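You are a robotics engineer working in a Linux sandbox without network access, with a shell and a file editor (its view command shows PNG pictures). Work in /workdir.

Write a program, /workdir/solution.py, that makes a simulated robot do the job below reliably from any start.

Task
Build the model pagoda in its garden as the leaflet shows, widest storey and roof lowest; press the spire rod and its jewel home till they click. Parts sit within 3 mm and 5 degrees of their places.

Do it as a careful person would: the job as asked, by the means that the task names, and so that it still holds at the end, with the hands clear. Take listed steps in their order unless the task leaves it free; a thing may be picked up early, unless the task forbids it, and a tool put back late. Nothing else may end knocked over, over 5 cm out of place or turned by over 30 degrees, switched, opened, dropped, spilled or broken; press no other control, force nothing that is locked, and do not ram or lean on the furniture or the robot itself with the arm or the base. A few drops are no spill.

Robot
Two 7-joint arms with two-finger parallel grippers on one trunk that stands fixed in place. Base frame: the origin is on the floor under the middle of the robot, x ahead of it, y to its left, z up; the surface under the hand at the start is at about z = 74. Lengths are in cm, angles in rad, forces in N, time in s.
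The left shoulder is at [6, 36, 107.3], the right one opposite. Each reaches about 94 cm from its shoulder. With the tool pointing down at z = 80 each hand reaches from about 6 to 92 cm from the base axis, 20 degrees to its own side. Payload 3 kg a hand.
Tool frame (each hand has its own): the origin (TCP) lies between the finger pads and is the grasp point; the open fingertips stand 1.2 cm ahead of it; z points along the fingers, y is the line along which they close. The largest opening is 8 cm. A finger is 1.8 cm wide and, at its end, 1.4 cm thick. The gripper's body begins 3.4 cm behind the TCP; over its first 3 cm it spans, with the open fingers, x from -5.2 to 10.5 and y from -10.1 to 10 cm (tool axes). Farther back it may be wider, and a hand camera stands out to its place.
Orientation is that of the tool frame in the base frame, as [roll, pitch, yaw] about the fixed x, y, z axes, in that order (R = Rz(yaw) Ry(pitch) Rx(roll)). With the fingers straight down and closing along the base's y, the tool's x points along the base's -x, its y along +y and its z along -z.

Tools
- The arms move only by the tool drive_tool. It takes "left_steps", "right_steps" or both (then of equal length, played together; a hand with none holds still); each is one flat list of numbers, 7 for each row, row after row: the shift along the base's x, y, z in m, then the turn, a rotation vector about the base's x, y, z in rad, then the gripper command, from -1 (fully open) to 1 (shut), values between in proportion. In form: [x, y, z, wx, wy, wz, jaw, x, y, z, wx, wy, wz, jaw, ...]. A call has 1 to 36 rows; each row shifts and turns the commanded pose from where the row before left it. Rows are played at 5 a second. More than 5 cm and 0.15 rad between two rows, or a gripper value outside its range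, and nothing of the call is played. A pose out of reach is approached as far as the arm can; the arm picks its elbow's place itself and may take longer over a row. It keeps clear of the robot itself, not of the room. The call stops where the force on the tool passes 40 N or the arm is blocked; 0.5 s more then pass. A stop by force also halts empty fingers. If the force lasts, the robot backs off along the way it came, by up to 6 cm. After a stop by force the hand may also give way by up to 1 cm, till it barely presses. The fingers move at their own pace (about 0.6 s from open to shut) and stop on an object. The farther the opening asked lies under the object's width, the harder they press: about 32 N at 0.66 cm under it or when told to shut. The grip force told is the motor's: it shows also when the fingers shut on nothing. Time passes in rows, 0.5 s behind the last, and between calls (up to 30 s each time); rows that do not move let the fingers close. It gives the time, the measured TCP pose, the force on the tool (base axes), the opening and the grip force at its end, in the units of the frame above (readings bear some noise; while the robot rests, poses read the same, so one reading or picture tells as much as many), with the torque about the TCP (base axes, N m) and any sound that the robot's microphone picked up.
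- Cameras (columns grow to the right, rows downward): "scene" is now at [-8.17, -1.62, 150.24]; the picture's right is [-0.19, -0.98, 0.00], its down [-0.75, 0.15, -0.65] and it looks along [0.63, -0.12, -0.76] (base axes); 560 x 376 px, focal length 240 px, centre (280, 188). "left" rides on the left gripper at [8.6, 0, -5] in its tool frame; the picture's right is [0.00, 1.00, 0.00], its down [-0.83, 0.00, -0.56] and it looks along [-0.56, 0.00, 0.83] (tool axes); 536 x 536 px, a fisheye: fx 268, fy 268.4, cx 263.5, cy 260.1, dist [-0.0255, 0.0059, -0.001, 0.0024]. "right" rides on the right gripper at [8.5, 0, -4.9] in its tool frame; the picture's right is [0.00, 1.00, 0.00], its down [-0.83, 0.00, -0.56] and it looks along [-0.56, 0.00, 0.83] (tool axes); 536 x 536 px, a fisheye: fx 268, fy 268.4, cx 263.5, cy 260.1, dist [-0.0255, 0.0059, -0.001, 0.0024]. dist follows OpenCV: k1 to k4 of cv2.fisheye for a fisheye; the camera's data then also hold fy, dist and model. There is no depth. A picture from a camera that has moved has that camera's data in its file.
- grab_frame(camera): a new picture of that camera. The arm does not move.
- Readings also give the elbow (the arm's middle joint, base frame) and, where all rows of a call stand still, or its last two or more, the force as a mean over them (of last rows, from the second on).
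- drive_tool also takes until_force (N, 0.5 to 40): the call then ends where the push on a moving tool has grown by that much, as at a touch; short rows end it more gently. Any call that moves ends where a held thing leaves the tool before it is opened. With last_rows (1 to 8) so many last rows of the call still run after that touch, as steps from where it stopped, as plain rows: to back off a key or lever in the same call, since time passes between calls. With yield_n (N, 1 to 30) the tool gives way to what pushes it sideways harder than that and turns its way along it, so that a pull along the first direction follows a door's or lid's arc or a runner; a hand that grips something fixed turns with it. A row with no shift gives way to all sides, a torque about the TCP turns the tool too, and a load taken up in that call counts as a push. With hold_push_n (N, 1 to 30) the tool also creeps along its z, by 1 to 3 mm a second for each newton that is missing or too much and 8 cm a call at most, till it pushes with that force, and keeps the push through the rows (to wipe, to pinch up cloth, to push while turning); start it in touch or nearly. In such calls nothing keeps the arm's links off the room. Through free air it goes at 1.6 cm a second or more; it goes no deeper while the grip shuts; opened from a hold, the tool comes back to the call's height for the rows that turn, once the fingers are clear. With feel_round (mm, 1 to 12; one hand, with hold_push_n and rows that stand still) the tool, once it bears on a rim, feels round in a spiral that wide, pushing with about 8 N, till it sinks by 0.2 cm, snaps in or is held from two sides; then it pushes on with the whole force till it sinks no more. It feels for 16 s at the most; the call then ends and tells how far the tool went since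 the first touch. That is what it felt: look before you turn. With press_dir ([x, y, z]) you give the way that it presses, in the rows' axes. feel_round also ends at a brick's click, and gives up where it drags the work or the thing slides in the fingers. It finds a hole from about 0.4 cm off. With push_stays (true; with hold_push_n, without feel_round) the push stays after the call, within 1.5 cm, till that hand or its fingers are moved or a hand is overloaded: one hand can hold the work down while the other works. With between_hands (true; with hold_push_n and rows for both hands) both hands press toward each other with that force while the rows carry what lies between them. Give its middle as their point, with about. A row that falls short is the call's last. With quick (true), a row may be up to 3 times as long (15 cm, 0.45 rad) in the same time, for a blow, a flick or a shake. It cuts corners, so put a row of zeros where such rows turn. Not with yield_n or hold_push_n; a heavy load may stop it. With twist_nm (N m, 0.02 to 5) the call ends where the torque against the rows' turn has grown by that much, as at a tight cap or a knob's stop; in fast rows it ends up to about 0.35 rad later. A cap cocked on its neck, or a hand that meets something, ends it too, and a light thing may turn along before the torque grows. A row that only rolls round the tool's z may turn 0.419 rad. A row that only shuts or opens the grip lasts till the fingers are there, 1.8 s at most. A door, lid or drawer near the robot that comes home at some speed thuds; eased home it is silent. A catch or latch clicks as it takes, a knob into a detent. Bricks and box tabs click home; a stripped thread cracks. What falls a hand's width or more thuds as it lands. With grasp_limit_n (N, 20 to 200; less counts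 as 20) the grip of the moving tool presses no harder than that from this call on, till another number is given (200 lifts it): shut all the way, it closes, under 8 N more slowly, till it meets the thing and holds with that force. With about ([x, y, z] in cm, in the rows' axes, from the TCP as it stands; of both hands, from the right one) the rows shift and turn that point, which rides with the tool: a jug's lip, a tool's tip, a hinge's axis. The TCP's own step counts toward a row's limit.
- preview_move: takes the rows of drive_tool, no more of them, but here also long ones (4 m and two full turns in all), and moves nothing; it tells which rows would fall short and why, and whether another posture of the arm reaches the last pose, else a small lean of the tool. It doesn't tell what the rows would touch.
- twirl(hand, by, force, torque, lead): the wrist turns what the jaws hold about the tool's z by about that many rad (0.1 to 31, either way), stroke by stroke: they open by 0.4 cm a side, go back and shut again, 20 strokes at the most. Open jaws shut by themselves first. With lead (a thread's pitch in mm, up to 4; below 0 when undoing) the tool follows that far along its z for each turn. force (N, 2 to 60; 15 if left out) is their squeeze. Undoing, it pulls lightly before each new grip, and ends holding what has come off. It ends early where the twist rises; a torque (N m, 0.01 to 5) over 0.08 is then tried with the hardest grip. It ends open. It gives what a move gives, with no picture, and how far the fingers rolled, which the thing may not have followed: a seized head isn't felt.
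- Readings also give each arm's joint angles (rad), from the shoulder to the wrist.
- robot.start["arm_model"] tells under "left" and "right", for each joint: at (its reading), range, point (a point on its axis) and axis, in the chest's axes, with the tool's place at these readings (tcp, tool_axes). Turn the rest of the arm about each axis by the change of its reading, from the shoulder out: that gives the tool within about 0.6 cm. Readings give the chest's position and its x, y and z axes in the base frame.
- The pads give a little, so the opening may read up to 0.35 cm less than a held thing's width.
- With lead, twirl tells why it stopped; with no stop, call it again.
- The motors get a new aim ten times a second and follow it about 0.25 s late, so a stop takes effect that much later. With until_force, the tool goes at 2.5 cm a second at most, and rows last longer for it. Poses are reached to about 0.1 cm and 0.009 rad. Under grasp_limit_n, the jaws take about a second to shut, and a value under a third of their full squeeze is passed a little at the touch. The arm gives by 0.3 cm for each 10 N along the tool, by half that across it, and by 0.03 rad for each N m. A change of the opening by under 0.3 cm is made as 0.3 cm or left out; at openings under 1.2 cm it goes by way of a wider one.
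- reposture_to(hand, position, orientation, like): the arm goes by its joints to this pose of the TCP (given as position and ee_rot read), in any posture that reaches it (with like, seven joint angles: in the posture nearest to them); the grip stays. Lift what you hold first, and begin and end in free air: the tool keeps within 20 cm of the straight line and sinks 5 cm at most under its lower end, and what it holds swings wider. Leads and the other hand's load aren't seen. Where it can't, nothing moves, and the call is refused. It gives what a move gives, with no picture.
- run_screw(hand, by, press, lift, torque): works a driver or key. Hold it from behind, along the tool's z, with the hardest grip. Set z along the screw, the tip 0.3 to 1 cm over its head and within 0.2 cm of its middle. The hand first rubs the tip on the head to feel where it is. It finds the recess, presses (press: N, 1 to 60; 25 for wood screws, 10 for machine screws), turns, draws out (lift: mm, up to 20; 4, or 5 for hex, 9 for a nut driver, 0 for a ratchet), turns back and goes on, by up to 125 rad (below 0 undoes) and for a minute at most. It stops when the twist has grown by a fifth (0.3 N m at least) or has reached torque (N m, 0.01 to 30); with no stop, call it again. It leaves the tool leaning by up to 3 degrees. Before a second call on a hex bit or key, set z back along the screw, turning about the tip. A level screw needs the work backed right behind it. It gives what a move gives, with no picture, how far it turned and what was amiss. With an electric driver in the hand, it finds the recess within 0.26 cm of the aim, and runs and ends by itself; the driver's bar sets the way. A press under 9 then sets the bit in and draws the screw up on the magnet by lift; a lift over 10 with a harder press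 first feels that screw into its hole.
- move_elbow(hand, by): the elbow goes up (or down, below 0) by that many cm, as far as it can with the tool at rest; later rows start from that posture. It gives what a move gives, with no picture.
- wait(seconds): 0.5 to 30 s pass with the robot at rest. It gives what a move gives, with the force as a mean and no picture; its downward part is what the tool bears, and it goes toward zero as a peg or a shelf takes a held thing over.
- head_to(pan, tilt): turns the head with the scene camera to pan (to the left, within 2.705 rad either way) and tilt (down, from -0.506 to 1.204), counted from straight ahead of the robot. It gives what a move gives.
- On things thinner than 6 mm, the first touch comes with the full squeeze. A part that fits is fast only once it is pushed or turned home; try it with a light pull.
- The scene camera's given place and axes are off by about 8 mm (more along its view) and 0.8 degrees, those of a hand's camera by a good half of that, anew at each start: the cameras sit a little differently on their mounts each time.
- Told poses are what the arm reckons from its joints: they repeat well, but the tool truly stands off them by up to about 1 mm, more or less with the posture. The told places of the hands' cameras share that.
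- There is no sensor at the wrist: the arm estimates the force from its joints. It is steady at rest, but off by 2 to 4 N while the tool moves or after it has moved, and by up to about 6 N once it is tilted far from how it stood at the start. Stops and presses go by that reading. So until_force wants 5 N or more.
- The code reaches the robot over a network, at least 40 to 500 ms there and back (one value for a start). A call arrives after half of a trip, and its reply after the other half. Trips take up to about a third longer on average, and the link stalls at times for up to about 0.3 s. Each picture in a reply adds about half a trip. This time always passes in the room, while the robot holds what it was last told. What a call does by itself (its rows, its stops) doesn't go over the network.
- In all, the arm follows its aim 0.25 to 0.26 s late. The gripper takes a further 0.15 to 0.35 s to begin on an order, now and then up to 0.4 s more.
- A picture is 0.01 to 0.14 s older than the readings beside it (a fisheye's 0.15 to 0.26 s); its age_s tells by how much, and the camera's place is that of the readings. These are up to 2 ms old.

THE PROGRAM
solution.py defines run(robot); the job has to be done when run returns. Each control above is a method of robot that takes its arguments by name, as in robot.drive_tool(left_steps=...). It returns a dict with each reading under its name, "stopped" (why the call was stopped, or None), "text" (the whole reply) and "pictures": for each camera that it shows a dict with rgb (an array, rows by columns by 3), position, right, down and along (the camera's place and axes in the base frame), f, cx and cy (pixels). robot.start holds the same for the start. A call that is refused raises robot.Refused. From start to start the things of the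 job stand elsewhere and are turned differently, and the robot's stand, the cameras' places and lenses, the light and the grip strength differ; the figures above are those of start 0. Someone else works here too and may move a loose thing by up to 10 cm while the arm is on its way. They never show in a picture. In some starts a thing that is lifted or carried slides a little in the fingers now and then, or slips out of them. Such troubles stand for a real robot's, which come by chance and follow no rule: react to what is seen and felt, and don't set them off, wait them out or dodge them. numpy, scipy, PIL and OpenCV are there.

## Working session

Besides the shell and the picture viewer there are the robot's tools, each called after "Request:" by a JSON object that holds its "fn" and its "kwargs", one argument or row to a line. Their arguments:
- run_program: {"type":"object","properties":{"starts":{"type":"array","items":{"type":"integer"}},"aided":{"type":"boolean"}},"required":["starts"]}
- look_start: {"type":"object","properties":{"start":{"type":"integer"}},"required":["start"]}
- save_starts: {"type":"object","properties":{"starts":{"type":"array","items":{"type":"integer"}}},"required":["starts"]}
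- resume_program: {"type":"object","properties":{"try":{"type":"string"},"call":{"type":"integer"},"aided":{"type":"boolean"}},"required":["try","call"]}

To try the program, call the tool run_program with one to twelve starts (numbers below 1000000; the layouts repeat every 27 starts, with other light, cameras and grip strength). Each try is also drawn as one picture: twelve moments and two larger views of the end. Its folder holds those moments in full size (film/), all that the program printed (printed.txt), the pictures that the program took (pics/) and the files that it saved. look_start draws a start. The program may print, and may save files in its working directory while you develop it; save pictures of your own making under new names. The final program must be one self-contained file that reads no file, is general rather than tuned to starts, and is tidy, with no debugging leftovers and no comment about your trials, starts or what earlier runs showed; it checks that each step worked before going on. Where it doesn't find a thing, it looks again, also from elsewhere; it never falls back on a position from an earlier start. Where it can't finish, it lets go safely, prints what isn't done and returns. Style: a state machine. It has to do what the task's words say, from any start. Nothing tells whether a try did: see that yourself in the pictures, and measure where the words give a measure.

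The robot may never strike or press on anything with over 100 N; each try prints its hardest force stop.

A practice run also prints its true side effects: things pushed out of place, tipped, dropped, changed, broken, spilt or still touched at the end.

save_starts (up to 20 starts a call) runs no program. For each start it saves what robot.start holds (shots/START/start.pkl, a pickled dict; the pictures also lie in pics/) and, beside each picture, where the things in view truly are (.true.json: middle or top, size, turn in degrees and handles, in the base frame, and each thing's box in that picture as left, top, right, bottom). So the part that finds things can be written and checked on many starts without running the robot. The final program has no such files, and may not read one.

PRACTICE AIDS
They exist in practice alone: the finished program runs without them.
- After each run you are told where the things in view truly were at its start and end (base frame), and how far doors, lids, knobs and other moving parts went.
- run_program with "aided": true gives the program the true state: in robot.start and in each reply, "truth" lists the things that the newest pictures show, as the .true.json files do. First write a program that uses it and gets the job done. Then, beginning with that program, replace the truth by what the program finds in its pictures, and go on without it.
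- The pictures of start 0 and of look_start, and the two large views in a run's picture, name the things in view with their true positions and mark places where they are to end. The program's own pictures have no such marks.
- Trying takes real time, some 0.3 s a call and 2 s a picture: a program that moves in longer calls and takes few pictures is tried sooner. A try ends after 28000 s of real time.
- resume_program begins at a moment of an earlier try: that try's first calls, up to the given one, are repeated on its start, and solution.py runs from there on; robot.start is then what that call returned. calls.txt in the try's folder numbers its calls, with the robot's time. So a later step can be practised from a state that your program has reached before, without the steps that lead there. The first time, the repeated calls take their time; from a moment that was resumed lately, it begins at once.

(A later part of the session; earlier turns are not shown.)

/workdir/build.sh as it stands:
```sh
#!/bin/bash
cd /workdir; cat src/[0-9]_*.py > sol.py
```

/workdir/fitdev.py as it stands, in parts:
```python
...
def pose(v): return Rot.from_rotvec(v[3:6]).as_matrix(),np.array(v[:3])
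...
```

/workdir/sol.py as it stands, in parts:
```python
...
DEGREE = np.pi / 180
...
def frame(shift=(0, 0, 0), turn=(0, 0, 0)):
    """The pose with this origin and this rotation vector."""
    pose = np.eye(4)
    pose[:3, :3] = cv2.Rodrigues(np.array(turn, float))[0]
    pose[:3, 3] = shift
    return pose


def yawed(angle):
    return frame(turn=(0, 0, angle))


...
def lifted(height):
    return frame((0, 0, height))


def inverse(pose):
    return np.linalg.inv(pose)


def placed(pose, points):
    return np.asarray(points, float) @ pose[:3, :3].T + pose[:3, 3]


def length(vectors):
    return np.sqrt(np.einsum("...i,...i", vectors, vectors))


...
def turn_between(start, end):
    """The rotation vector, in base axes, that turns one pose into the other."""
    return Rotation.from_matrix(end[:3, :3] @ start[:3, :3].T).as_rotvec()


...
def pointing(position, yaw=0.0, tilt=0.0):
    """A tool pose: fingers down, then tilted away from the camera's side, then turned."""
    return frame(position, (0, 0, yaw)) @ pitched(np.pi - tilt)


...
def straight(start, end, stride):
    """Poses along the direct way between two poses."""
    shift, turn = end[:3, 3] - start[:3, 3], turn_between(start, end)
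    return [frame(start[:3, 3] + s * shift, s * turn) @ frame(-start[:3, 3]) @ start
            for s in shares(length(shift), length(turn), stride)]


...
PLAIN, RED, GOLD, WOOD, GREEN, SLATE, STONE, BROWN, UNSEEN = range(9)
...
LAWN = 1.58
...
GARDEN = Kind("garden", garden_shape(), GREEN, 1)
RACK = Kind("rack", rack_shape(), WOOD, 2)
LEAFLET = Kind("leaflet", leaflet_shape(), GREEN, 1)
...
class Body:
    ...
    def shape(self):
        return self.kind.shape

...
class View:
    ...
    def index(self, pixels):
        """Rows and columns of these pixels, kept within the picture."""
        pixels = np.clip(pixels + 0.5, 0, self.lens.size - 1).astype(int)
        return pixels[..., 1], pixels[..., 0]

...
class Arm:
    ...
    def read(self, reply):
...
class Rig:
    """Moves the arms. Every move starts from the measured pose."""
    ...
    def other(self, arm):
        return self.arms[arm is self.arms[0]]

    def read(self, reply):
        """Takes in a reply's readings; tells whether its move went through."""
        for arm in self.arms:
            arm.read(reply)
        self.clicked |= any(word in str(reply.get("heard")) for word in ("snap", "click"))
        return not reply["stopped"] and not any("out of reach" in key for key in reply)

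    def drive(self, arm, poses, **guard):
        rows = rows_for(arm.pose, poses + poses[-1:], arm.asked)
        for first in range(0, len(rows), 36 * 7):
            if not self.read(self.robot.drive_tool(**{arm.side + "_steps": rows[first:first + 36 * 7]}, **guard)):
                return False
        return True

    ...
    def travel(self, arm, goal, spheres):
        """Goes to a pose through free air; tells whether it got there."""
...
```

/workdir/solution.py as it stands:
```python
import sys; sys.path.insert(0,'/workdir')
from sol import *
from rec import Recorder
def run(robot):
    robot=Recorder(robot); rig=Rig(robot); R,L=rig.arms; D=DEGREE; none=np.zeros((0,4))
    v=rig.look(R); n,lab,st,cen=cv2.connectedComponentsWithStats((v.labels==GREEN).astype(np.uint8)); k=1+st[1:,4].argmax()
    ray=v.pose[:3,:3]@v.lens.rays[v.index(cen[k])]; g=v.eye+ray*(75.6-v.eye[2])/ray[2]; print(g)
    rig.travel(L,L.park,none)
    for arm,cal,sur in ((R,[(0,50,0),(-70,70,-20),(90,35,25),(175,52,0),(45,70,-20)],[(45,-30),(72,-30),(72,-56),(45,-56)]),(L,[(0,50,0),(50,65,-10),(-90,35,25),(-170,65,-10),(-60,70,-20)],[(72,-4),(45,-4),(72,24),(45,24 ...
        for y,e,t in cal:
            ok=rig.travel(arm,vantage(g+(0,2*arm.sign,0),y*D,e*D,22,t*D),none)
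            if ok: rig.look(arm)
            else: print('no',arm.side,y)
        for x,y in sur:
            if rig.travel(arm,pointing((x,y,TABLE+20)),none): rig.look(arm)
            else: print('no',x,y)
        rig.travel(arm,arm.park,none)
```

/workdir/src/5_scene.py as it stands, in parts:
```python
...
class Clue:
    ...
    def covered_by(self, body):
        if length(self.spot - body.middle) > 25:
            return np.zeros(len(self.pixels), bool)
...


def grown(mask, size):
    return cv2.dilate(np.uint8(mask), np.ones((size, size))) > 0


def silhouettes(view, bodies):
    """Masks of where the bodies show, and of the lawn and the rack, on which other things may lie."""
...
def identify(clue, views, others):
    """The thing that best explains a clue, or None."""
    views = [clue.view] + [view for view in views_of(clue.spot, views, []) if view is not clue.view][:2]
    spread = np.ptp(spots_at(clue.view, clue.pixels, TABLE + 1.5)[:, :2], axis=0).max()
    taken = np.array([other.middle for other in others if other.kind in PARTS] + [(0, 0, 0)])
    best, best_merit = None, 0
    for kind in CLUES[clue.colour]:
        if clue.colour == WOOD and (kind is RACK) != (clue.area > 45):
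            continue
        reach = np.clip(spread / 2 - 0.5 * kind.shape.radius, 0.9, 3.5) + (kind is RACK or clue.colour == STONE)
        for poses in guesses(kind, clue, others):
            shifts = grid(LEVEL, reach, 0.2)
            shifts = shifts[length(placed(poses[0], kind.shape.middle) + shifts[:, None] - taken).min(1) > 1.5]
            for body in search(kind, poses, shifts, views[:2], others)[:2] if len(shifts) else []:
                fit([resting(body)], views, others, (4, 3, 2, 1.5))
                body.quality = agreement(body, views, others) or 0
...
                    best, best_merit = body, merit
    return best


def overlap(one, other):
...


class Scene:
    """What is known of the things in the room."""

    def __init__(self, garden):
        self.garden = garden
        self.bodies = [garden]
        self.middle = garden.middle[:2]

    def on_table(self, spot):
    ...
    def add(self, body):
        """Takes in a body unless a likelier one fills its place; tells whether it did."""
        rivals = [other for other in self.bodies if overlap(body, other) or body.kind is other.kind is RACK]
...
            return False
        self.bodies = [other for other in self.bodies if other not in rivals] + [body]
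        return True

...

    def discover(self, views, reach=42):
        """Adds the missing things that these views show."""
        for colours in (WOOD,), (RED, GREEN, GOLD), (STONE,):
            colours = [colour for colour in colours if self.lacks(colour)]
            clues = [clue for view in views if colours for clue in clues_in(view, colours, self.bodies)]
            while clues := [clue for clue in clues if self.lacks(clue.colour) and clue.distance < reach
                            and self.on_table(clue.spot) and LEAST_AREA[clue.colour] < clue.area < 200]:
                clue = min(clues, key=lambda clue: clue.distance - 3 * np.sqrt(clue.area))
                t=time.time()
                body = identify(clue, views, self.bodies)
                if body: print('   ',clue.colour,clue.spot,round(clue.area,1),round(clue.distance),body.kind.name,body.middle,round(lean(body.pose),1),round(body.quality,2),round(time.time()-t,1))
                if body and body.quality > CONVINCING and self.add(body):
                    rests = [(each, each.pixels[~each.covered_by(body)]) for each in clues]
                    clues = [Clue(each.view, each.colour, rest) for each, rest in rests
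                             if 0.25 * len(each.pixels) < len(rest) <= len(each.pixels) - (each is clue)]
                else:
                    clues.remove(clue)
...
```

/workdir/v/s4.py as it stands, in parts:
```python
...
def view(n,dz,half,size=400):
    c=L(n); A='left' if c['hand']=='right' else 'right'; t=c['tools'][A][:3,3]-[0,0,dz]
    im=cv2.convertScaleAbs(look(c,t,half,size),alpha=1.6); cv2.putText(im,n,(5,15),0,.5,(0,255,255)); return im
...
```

View /workdir/v/a6_8.png

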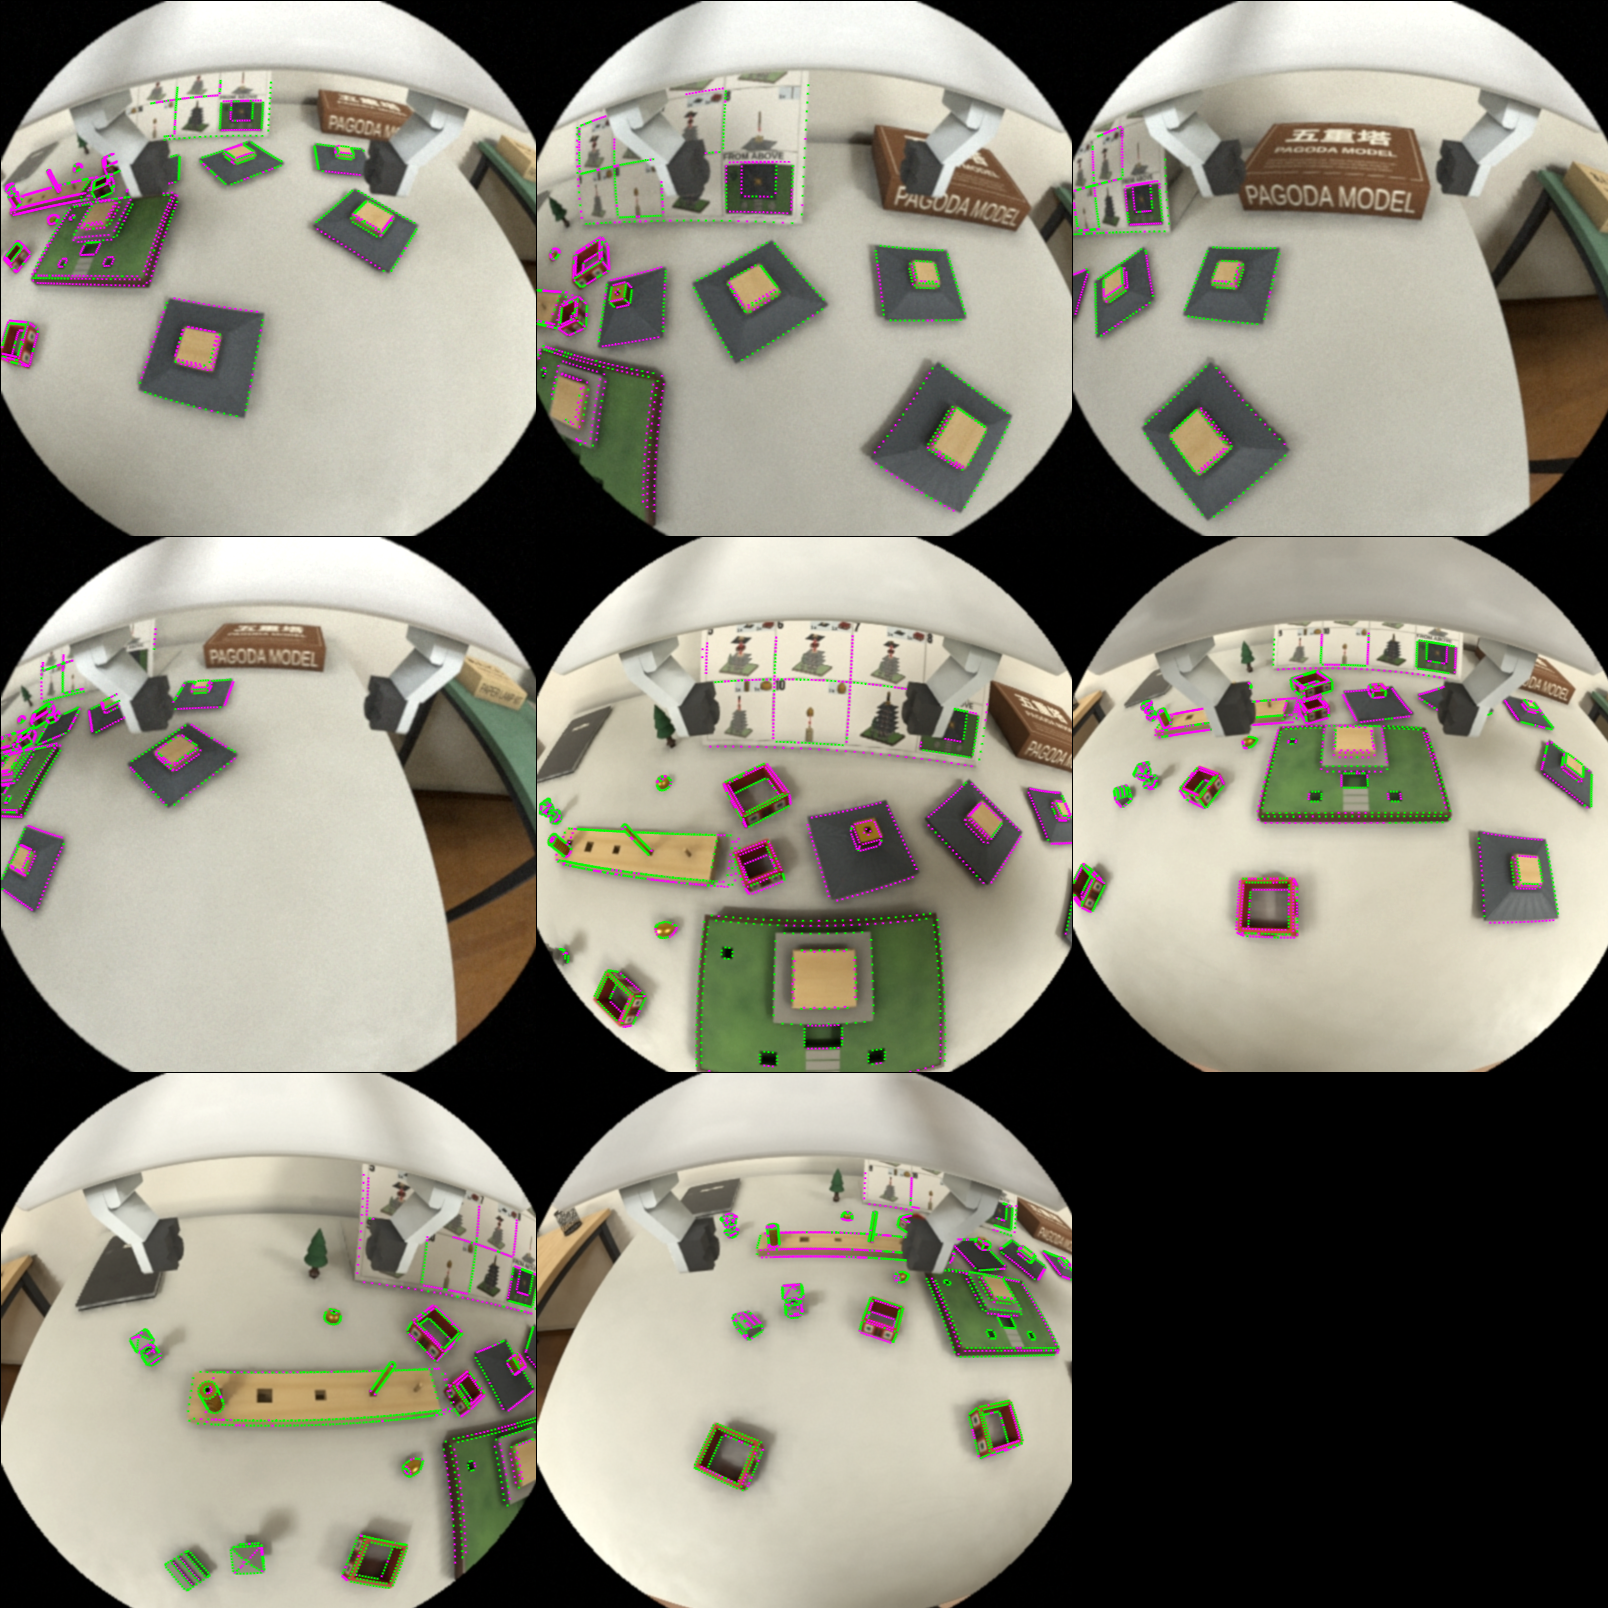

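```bash
cd /workdir && python - <<'EOF'
p='src/5_scene.py'; s=open(p).read()
s=s.replace('''        return grown(silhouettes(self.view, [body])[0], 7)[self.view.index(self.pixels)]''','''        solid, backdrop = silhouettes(self.view, [body])
        return grown(solid | backdrop & (self.colour == WOOD), 7)[self.view.index(self.pixels)]''')
a=s.index('def overlap'); b=s.index('class Scene:')
s=s[:a]+'''def overlap(one, other):
    """Whether the core of one body would lie well inside the other."""
    core = placed(inverse(other.pose) @ one.pose, (one.shape.skin + one.shape.middle) / 2)
    top = np.minimum(other.shape.high, (99, 99, LAWN if other.kind is GARDEN else 99))
    return other.kind is not LEAFLET and ((core > other.shape.low) & (core < top)).all(1).mean() > 0.3


'''+s[b:]
s=s.replace('''if other.kind.colour == body.kind.colour and overlap(body, other)]
        if any(rival.built or rival.quality > body.quality for rival in rivals):''','''if overlap(body, other) or body.kind is other.kind is RACK]
        if any(rival.built or rival.kind is GARDEN or rival.quality > body.quality for rival in rivals):''')
s=s.replace('''                merit = body.quality * (0.6 + 0.4 * clue.covered_by(body).mean())
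                if merit > best_merit and length(body.middle - taken).min() > 1.3:
''','''                covered = clue.covered_by(body).mean()
                merit = body.quality * (0.6 + 0.4 * covered)
                if merit > best_merit and covered > 0.25 and length(body.middle - taken).min() > 1.3:
''')
s=s.replace("def discover(self, views, reach=38)","def discover(self, views, reach=42)")
open(p,'w').write(s)
EOF
./build.sh; (python v/a6.py 11 8 12 > v/a6.txt & python v/a6.py 13 14 21 > v/a6b.txt; wait); cat v/a6b.txt >> v/a6.txt; grep -v '^   ' v/a6.txt; grep '^   ' v/a6.txt | awk '$(NF-1)>0.45 && $(NF-1)<0.68'
```

```text
leaflet [29.54 -3.71  0.04] [-0.19 -0.49 -2.57] 0.6698122868230837 1.6070468425750732
11 time 28.10271644592285
rest [('garden', [60.0, -25.0, 76.0], 0.0), ('leaflet', [98.6, -29.0, 86.9], 0.67), ('rack', [74.0, -0.8, 74.7], 0.86), ('jewel', [67.3, -5.6, 74.8], 0.91), ('rod', [74.0, -6.0, 77.8], 0.84)]
leaflet [29.74 -3.67 -0.26] [-0.09 -3.05 -4.71] 0.5549524266478253 1.072181224822998
8 time 30.931212186813354
rest [('garden', [59.9, -5.0, 76.0], 0.0), ('leaflet', [98.2, -9.4, 87.0], 0.55), ('rack', [74.0, 19.2, 74.7], 0.81), ('jewel', [66.0, 10.2, 74.8], 0.85), ('rod', [74.0, 14.0, 77.8], 0.88)]
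leaflet [28.8   8.65 -0.18] [-0.29 -0.92 -2.28] 0.4644481308549885 1.1884889602661133
12 time 28.164226055145264
OFF tree [ 0.03 -0.08  0.04] -25.8 0.7 0
rest [('garden', [59.9, -20.0, 76.0], 0.0), ('leaflet', [97.7, -11.7, 86.8], 0.46), ('rack', [73.3, 3.2, 74.7], 0.78), ('rod', [73.5, -2.0, 77.4], 0.84), ('jewel', [56.0, 2.8, 74.8], 0.84)]
leaflet [27.56 -4.33 -0.08] [-0.12 -2.53 -6.7 ] 0.6387278125646478 1.0858919620513916
13 time 28.574965000152588
rest [('garden', [59.8, -15.1, 76.0], 0.0), ('leaflet', [96.0, -20.5, 87.2], 0.64), ('rack', [74.7, 11.7, 74.8], 0.91), ('jewel', [82.0, -7.0, 74.8], 0.87), ('rod', [74.1, 6.5, 77.4], 0.81)]
leaflet [30.06 -9.67 -0.52] [-0.04 -3.75  3.32] 0.5574819827834249 1.3375184535980225
14 time 30.186517477035522
OFF tree [ 0.05 -0.03  0.06] -9.4 0.8 0
rest [('garden', [59.9, -5.0, 76.0], 0.0), ('leaflet', [98.3, -14.2, 86.9], 0.56), ('rack', [73.9, 19.2, 74.7], 0.86), ('rod', [73.9, 14.0, 77.8], 0.89), ('jewel', [82.9, 14.0, 74.8], 0.89)]
leaflet [29.9  -3.36 -0.31] [-0.03 -4.66 -0.86] 0.6079370682337503 1.218449592590332
21 time 30.162119388580322
OFF narrowest storey [ 0.37 -0.06  0.  ] -0.0 0.6 0
OFF tree [0.09 0.06 0.06] -3.7 0.82 0
rest [('garden', [59.9, -15.0, 76.0], 0.0), ('leaflet', [98.0, -18.5, 87.3], 0.61), ('rack', [74.0, 8.3, 74.7], 0.74), ('rod', [73.9, 4.0, 77.8], 0.85), ('jewel', [84.6, -31.7, 74.8], 0.85)]
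    6 [68.27  6.95 75.5 ] 13.4 27 lantern [68.16  7.8  76.37] 0.0 0.64 1.1
    1 [82.11  2.64 75.5 ] 22.7 29 widest storey [82.42  2.41 75.09] 0.0 0.67 1.1
    6 [59.07 26.13 75.5 ] 9.1 24 lantern [58.83 26.08 76.38] 0.0 0.66 1.2
    1 [83.41 22.96 75.5 ] 14.3 31 narrow storey [83.4  22.99 75.09] 0.0 0.66 0.8
    6 [83.27 -6.   75.5 ] 11.7 31 lantern [82.4  -6.01 76.4 ] 0.0 0.61 1.2
    6 [82.47  0.8  75.5 ] 10.4 30 lantern [81.89  0.83 76.39] 0.0 0.58 1.2
    3 [ 77.97 -17.02  75.5 ] 8.5 20 wide roof [ 78.42 -17.11  75.45] 0.0 0.55 0.8
    3 [ 79.01 -17.31  75.5 ] 13.9 27 wide roof [ 78.93 -16.97  75.43] 0.0 0.66 0.8
    1 [54.13 20.32 75.5 ] 5.6 26 narrowest storey [53.07 20.34 75.1 ] 0.0 0.6 0.7
    6 [85.37 -9.32 75.5 ] 12.6 33 lantern [84.81 -9.08 76.39] 0.0 0.64 1.2
```

```bash
cd /workdir && sed -n 1,200p dev.py | cut -c1-260; for r in 009 010 011; do echo "== $r"; cut -c1-220 runs/${r}_start0/solution.py | head -60; done
```

```text
import numpy as np, cv2, time, pickle
from scipy.spatial.transform import Rotation as Rot
DOWN=np.diag([-1.,1,-1])
def Rz(a): return Rot.from_euler('z',a,degrees=True).as_matrix()
def Ry(a): return Rot.from_euler('y',a,degrees=True).as_matrix()
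def Rx(a): return Rot.from_euler('x',a,degrees=True).as_matrix()
def TR(yaw,tilt=0,roll=0): return Rz(yaw)@Ry(-tilt)@Rx(roll)@DOWN
CAM=np.array([8.6,0,-5.0])
class Dev:
    def __init__(s,robot):
        s.robot=robot; s.r=robot.start; s.jaw={'left':-1,'right':-1}; s.cmd={}; s.ang={}
        for h in s.jaw:
            s.cmd[h]=s.pose(h); e=Rot.from_matrix(s.cmd[h][1]@DOWN).as_euler('ZYX',degrees=True); s.ang[h]=np.array([e[0],-e[1],e[2]])
            s.jaw[h]=1-s.r[h+'_opening']/4 if s.r[h+'_finger_force']<5 else 1
            s.jaw[h]=float(np.clip(s.jaw[h],-1,1))
    def pose(s,h):
        r=s.r; return np.array(r[h+'_position']),Rot.from_euler('xyz',r[h+'_ee_rot']).as_matrix()
    def move(s,h,p=None,a=None,op=None,step=4,hold=1,say=True,**kw):
        p0,R0=s.cmd[h]; a0=s.ang[h]
        p=p0 if p is None else np.array(p,float)
        a=a0 if a is None else np.r_[a,0,0][:3].astype(float)
        if op is not None: s.jaw[h]=1-op/4
        n=int(max(1,np.ceil(np.linalg.norm(p-p0)/step),np.ceil(np.linalg.norm(a-a0)/7.8)))
        rows=[]; Rp=R0
        for i in range(1,n+1):
            R=TR(*(a0+(a-a0)*i/n)); rows.append(list((p-p0)/n/100)+list(Rot.from_matrix(R@Rp.T).as_rotvec())+[s.jaw[h]]); Rp=R
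        rows+=[[0]*6+[s.jaw[h]]]*hold
        t=time.time()
        while rows:
            r=s.robot.drive_tool(**{h+'_steps':[float(x) for q in rows[:36] for x in q]},**kw); s.r=r; rows=rows[36:]
        s.cmd[h]=(p,Rp); s.ang[h]=a
        if r['stopped']: s.cmd[h]=s.pose(h)
        if say: s.say(h,np.round(p,2),round(time.time()-t,1))
        return r
    def say(s,h,*x):
        r=s.r
        print(h,*x,'->',r[h+'_position'],r[h+'_ee_rot'],'F',r[h+'_force'],'op',r[h+'_opening'],r[h+'_finger_force'],r['stopped'],r['t'],{k:v for k,v in r.items() if not k.startswith(('left_','right_','left j','right j','chest','head','stop')) and k not in('t',
    def shot(s,h,name):
        r=s.robot.grab_frame(camera=h)
        c=dict(r['pictures'][h]); c['truth']=r.get('truth'); c['tcp']=s.pose(h) if h!='scene' else None; c['hand']=h; c['cmd']=dict(s.cmd); c['read']={k:v for k,v in s.r.items() if k not in ('pictures','text','truth')}
        pickle.dump(c,open(name+'.pkl','wb')); return c
    def cam_at(s,h,c,a,**kw):
        return s.move(h,np.array(c)-TR(*a)@CAM,a,**kw)
    def view(s,h,name,t,dist,elev,yaw,tilt=0,up=0):
        c=np.array(t)+Rz(yaw)@np.array([-dist*np.cos(np.radians(elev)),0,dist*np.sin(np.radians(elev))])
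        p0,R0=s.cmd[h]; p=c-TR(yaw,tilt)@CAM; z=max(up,p[2])
        if up:
            if p0[2]<z: s.move(h,[p0[0],p0[1],z],say=False,hold=0)
            s.move(h,[p[0],p[1],z],[yaw,tilt],say=False,hold=0)
        s.move(h,p,[yaw,tilt],hold=2); return s.shot(h,name)
== 009
import sys; sys.path.insert(0,'/workdir')
from dev import *
def run(robot):
    if 'right_position' not in robot.start: robot.start=robot.wait(seconds=0.5)
    d=Dev(robot); h='right'
    x,y=79.66,-13.46
    d.move(h,[x,y,84.3],[10,0])
    for z in np.arange(84.0,81.9,-0.15):
        r=d.move(h,[x,y,z],hold=2)
        if r['right_force'][2]>28: break
    d.shot(h,'rodin')
    d.move(h,op=3,hold=4); d.shot(h,'rodfree'); d.move(h,[x,y,92])
    d.move(h,[74.68,-23.55,84],[-82,0],op=3.5); d.shot(h,'jew0')
    d.move(h,[74.68,-23.55,78.5]); d.shot(h,'jew1')
    d.move(h,[74.68,-23.55,75.35],step=.5); d.move(h,op=0,hold=4); d.shot(h,'jew2')
    d.move(h,[74.68,-23.55,78.5],step=1); d.move(h,[70,-23,92]); d.shot(h,'jew3')
== 010
import sys; sys.path.insert(0,'/workdir')
from dev import *
def run(robot):
    if 'right_position' not in robot.start: robot.start=robot.wait(seconds=0.5)
    d=Dev(robot); h='right'
    d.move(h,[70,-23,98],[-100,-45]); r=d.move(h,[74,-18,92],[-100,-90]); print(r['right_joint angles'])
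    d.ang[h]=np.array([-100.,-90,0]); R=TR(-100,-90)
    top=np.array([79.74,-13.38,83.8]); p=top-R@np.array([-0.62,0,0.6])
    d.move(h,p+[0,0,2.5],hold=2); d.shot(h,'jover2')
    d.move(h,p+[0,0,0.5],hold=2); d.shot(h,'jover1')
    for z in np.arange(0.2,-2.0,-0.15):
        r=d.move(h,p+[0,0,z],hold=2)
        if r['right_force'][2]>25: break
    d.shot(h,'jin')
    d.move(h,op=3,hold=4); d.shot(h,'jfree'); d.move(h,p-R[:,2]*5); d.shot(h,'jaway')
== 011
import sys; sys.path.insert(0,'/workdir')
from dev import *
def run(robot):
    d=Dev(robot); h='right'
    def pick(h,p,a,op,name,lift=5):
        p=np.array(p); R=TR(*np.r_[a,0][:2])
        d.move(h,[p[0],p[1],95],a,op=op,say=False); d.move(h,p-R[:,2]*4,say=False); d.shot(h,name+'_hover')
        d.move(h,p,step=1); d.move(h,op=0,hold=4); d.move(h,p+[0,0,lift],step=1,hold=2); d.shot(h,name+'_held')
    d.move('left',[50,35,105],[0,0])
    pick(h,[54.3,-52.76,77.2],[42,0],6.5,'roof')
    d.move(h,[52,-40,100],[-45,-45]); d.move(h,[50,-15,100],[-90,-90],hold=2); d.shot(h,'roof_level')
    d.cam_at('left',[50,7,98],[-90,56],hold=2); d.shot('left','under1')
    d.move(h,[50,-15,100],[-90,-20],hold=2); d.shot('left','under2')
    d.move('left',[50,25,105],[0,0])
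    d.move(h,[54.3,-52.76,90],[42,0]); 
    d.move(h,[54.3,-52.76,77.2],step=1); d.move(h,op=6.5,hold=3); d.move(h,[54.3,-52.76,95])
    h='left'
    pick(h,[38.1,14.2,78.3],[48,0],4.5,'lantern')
    d.move(h,[38.1,14.2,78.3],step=1); d.move(h,op=4.5,hold=3); d.shot(h,'lantern_free'); d.move(h,[38.1,14.2,90])
    pick(h,[88.1,20,80.2],[0,25],4.5,'tree')
    d.move(h,[60,25,95],[0,25]); d.shot(h,'tree2')
    d.move(h,[60,25,80.2],step=1);  d.move(h,op=4.5,hold=3); d.shot(h,'tree_free'); d.move(h,[58,25,90])
    pick(h,[60,25,80.0],[0,0],4.5,'treev')
    d.move(h,[60,25,80.0],step=1);  d.move(h,op=4.5,hold=3); d.shot(h,'treev_free'); d.move(h,[60,25,90])
```

```bash
cd /workdir && cat > solution.py <<'EOF'
import sys; sys.path.insert(0,'/workdir')
from sol import *
np.set_printoptions(precision=2,suppress=True,linewidth=200)
def run(robot):
    rig=Rig(robot); R,L=rig.arms; none=np.zeros((0,4)); rng=np.random.default_rng(0)
    def err(g): return np.r_[R.pose[:3,3]-g[:3,3],turn_between(g,R.pose)/DEGREE]
    def raw(shifts):
        rows=[]
        for s in shifts: rows+=[*(np.array(s[:3])/100),*(s[3:] if len(s)>3 else (0,0,0)),-1]
        rig.read(robot.drive_tool(right_steps=[float(x) for x in rows]))
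    base=pointing((62,-15,92),0.3,0.2); rig.travel(R,base,none); print('arrive',err(base))
    for i in range(3): raw([(0,0,0)]*2); print('still',err(base))
    print('tiny steps x')
    out=[]
    for i in range(8): raw([(0.03,0,0),(0,0,0)]); out.append(err(base)[:3])
    print(np.array(out).T)
    print('nudges from measured')
    for k in range(4):
        g=frame(rng.normal(0,.2,3),(0,0,0))@base@yawed(rng.normal(0,.03)); out=[]
        for i in range(4): rig.drive(R,[g]); out.append(err(g))
        print(np.array(out).round(2).tolist())
    print('down from 0.8 above')
    for k in range(4):
        g=frame(rng.normal(0,.2,3),(0,0,0))@base@yawed(rng.normal(0,.03)); rig.drive(R,[lifted(.8)@g]); out=[err(lifted(.8)@g)[:3]]
        for z in (.4,0,-.4): rig.drive(R,straight(R.pose,lifted(z)@g,.2)); out.append(err(lifted(z)@g)[:3])
        print(np.array(out).round(2).tolist())
    print('dither')
    for k in range(4):
        g=frame(rng.normal(0,.2,3),(0,0,0))@base@yawed(rng.normal(0,.03))
        rig.drive(R,[frame((a*np.cos(t),a*np.sin(t),a*np.cos(t/2)))@g for a,t in zip(np.linspace(.25,0,12),np.arange(12)*1.6)]); print(err(g))
EOF
```

```text
(no output)
```

Request:
{"fn": "run_program", "kwargs": {
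  "starts": [0]
}}

```text
start 0: the program ran to its end; ended at 85 s after 49 calls; force stops 0; side effects: none; picture: runs/017_start0/film.png
truly, at the start (base frame, cm): widest pagoda storey middle [38.0, -6.1, 75.1], turned -60.0 degrees; widest pagoda roof middle [54.4, -52.7, 75.4], turned 132.0 degrees; wide pagoda storey middle [53.2, 12.2, 75.1], turned 80.0 degrees; wide pagoda roof middle [72.1, -36.2, 75.4], turned -94.0 degrees; middling pagoda storey middle [82.5, -1.4, 75.1], turned -162.0 degrees; middling pagoda roof middle [39.4, -27.3, 75.4], turned 137.0 degrees; narrow pagoda storey middle [43.1, 22.6, 75.1], turned 98.0 degrees; narrow pagoda roof middle [73.4, -50.4, 75.4], turned -96.0 degrees; narrowest pagoda storey middle [66.8, 17.1, 75.1], turned -120.0 degrees; narrowest pagoda roof middle [79.7, -13.4, 76.0], turned -82.0 degrees; model lantern middle [38.1, 14.2, 76.3], turned 138.0 degrees; model lantern middle [46.8, 13.4, 76.3], turned 79.0 degrees; model tree middle [88.1, 20.0, 78.1], turned 175.0 degrees; model stair middle [67.6, 31.2, 75.0], turned 125.0 degrees; spire dome middle [79.3, 19.4, 74.6], turned 86.0 degrees; ring stack middle [68.3, 8.8, 75.7], turned 55.0 degrees
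truly, at the end (base frame, cm): widest pagoda storey middle [38.0, -6.1, 75.1], turned -60.0 degrees; widest pagoda roof middle [54.4, -52.7, 75.4], turned 132.0 degrees; wide pagoda storey middle [53.2, 12.2, 75.1], turned 80.0 degrees; wide pagoda roof middle [72.1, -36.2, 75.4], turned -94.0 degrees; middling pagoda storey middle [82.5, -1.4, 75.1], turned -162.0 degrees; middling pagoda roof middle [39.4, -27.3, 75.4], turned 137.0 degrees; narrow pagoda storey middle [43.1, 22.6, 75.1], turned 98.0 degrees; narrow pagoda roof middle [73.4, -50.4, 75.4], turned -96.0 degrees; narrowest pagoda storey middle [66.8, 17.1, 75.1], turned -120.0 degrees; narrowest pagoda roof middle [79.7, -13.4, 76.0], turned -82.0 degrees; model lantern middle [38.1, 14.2, 76.3], turned 138.0 degrees; model lantern middle [46.8, 13.4, 76.3], turned 79.0 degrees; model tree middle [88.1, 20.0, 78.1], turned 175.0 degrees; model stair middle [67.6, 31.2, 75.0], turned 125.0 degrees; spire dome middle [79.3, 19.4, 74.6], turned 86.0 degrees; ring stack middle [68.3, 8.8, 75.7], turned 55.0 degrees
arrive [-0.05 -0.01  0.01 -0.24  0.1  -0.01]
still [-0.04 -0.01  0.03 -0.24  0.1  -0.01]
still [-0.05 -0.01  0.03 -0.24  0.1  -0.01]
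still [-0.05 -0.01  0.03 -0.24  0.1  -0.01]
tiny steps x
[[ 0.02  0.01  0.11  0.1   0.1   0.1   0.2   0.2 ]
 [-0.02 -0.01 -0.02 -0.02 -0.02 -0.02 -0.03 -0.03]
 [ 0.01  0.02  0.04  0.03  0.03  0.03  0.03  0.03]]
nudges from measured
[[-0.03, 0.03, -0.03, 0.3, -0.03, 0.16], [0.07, 0.01, -0.04, -0.07, 0.04, -0.31], [-0.05, -0.0, 0.09, -0.02, 0.05, 0.27], [0.07, -0.0, -0.08, -0.07, 0.04, -0.31]]
[[-0.0, 0.04, 0.06, 0.11, -0.21, 0.16], [-0.03, -0.05, -0.08, 0.08, -0.1, 0.16], [-0.02, 0.02, 0.07, -0.19, 0.24, -0.28], [0.02, -0.06, -0.04, 0.03, -0.35, 0.13]]
[[-0.02, 0.05, 0.0, -0.12, 0.26, -0.02], [-0.02, 0.06, 0.0, -0.01, 0.3, 0.01], [0.05, -0.06, 0.01, 0.42, -0.35, 0.05], [-0.04, -0.04, -0.02, -0.14, -0.28, 0.0]]
[[-0.0, 0.04, 0.01, -0.28, 0.27, -0.03], [0.01, 0.03, 0.02, 0.3, 0.16, 0.02], [0.02, 0.01, 0.02, -0.15, -0.11, 0.09], [0.02, 0.0, 0.01, -0.15, -0.11, -0.03]]
down from 0.8 above
[[-0.04, 0.0, -0.02], [0.04, -0.01, -0.01], [-0.01, -0.02, -0.0], [0.01, -0.01, -0.0]]
[[-0.02, -0.0, 0.05], [-0.05, -0.01, -0.04], [-0.0, -0.03, -0.06], [-0.0, 0.03, 0.1]]
[[0.03, -0.05, -0.08], [0.06, 0.02, 0.03], [-0.04, 0.01, 0.03], [-0.03, 0.02, -0.02]]
[[0.08, 0.01, 0.01], [-0.06, -0.01, -0.05], [-0.01, 0.01, 0.02], [-0.02, 0.02, 0.01]]
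dither
[-0.03  0.01  0.02  0.03  0.19 -0.07]
[ 0.   -0.02  0.01  0.1  -0.05 -0.02]
[ 0.    0.08  0.04 -0.11  0.14 -0.21]
[-0.01 -0.02 -0.06 -0.03 -0.2   0.42]
```

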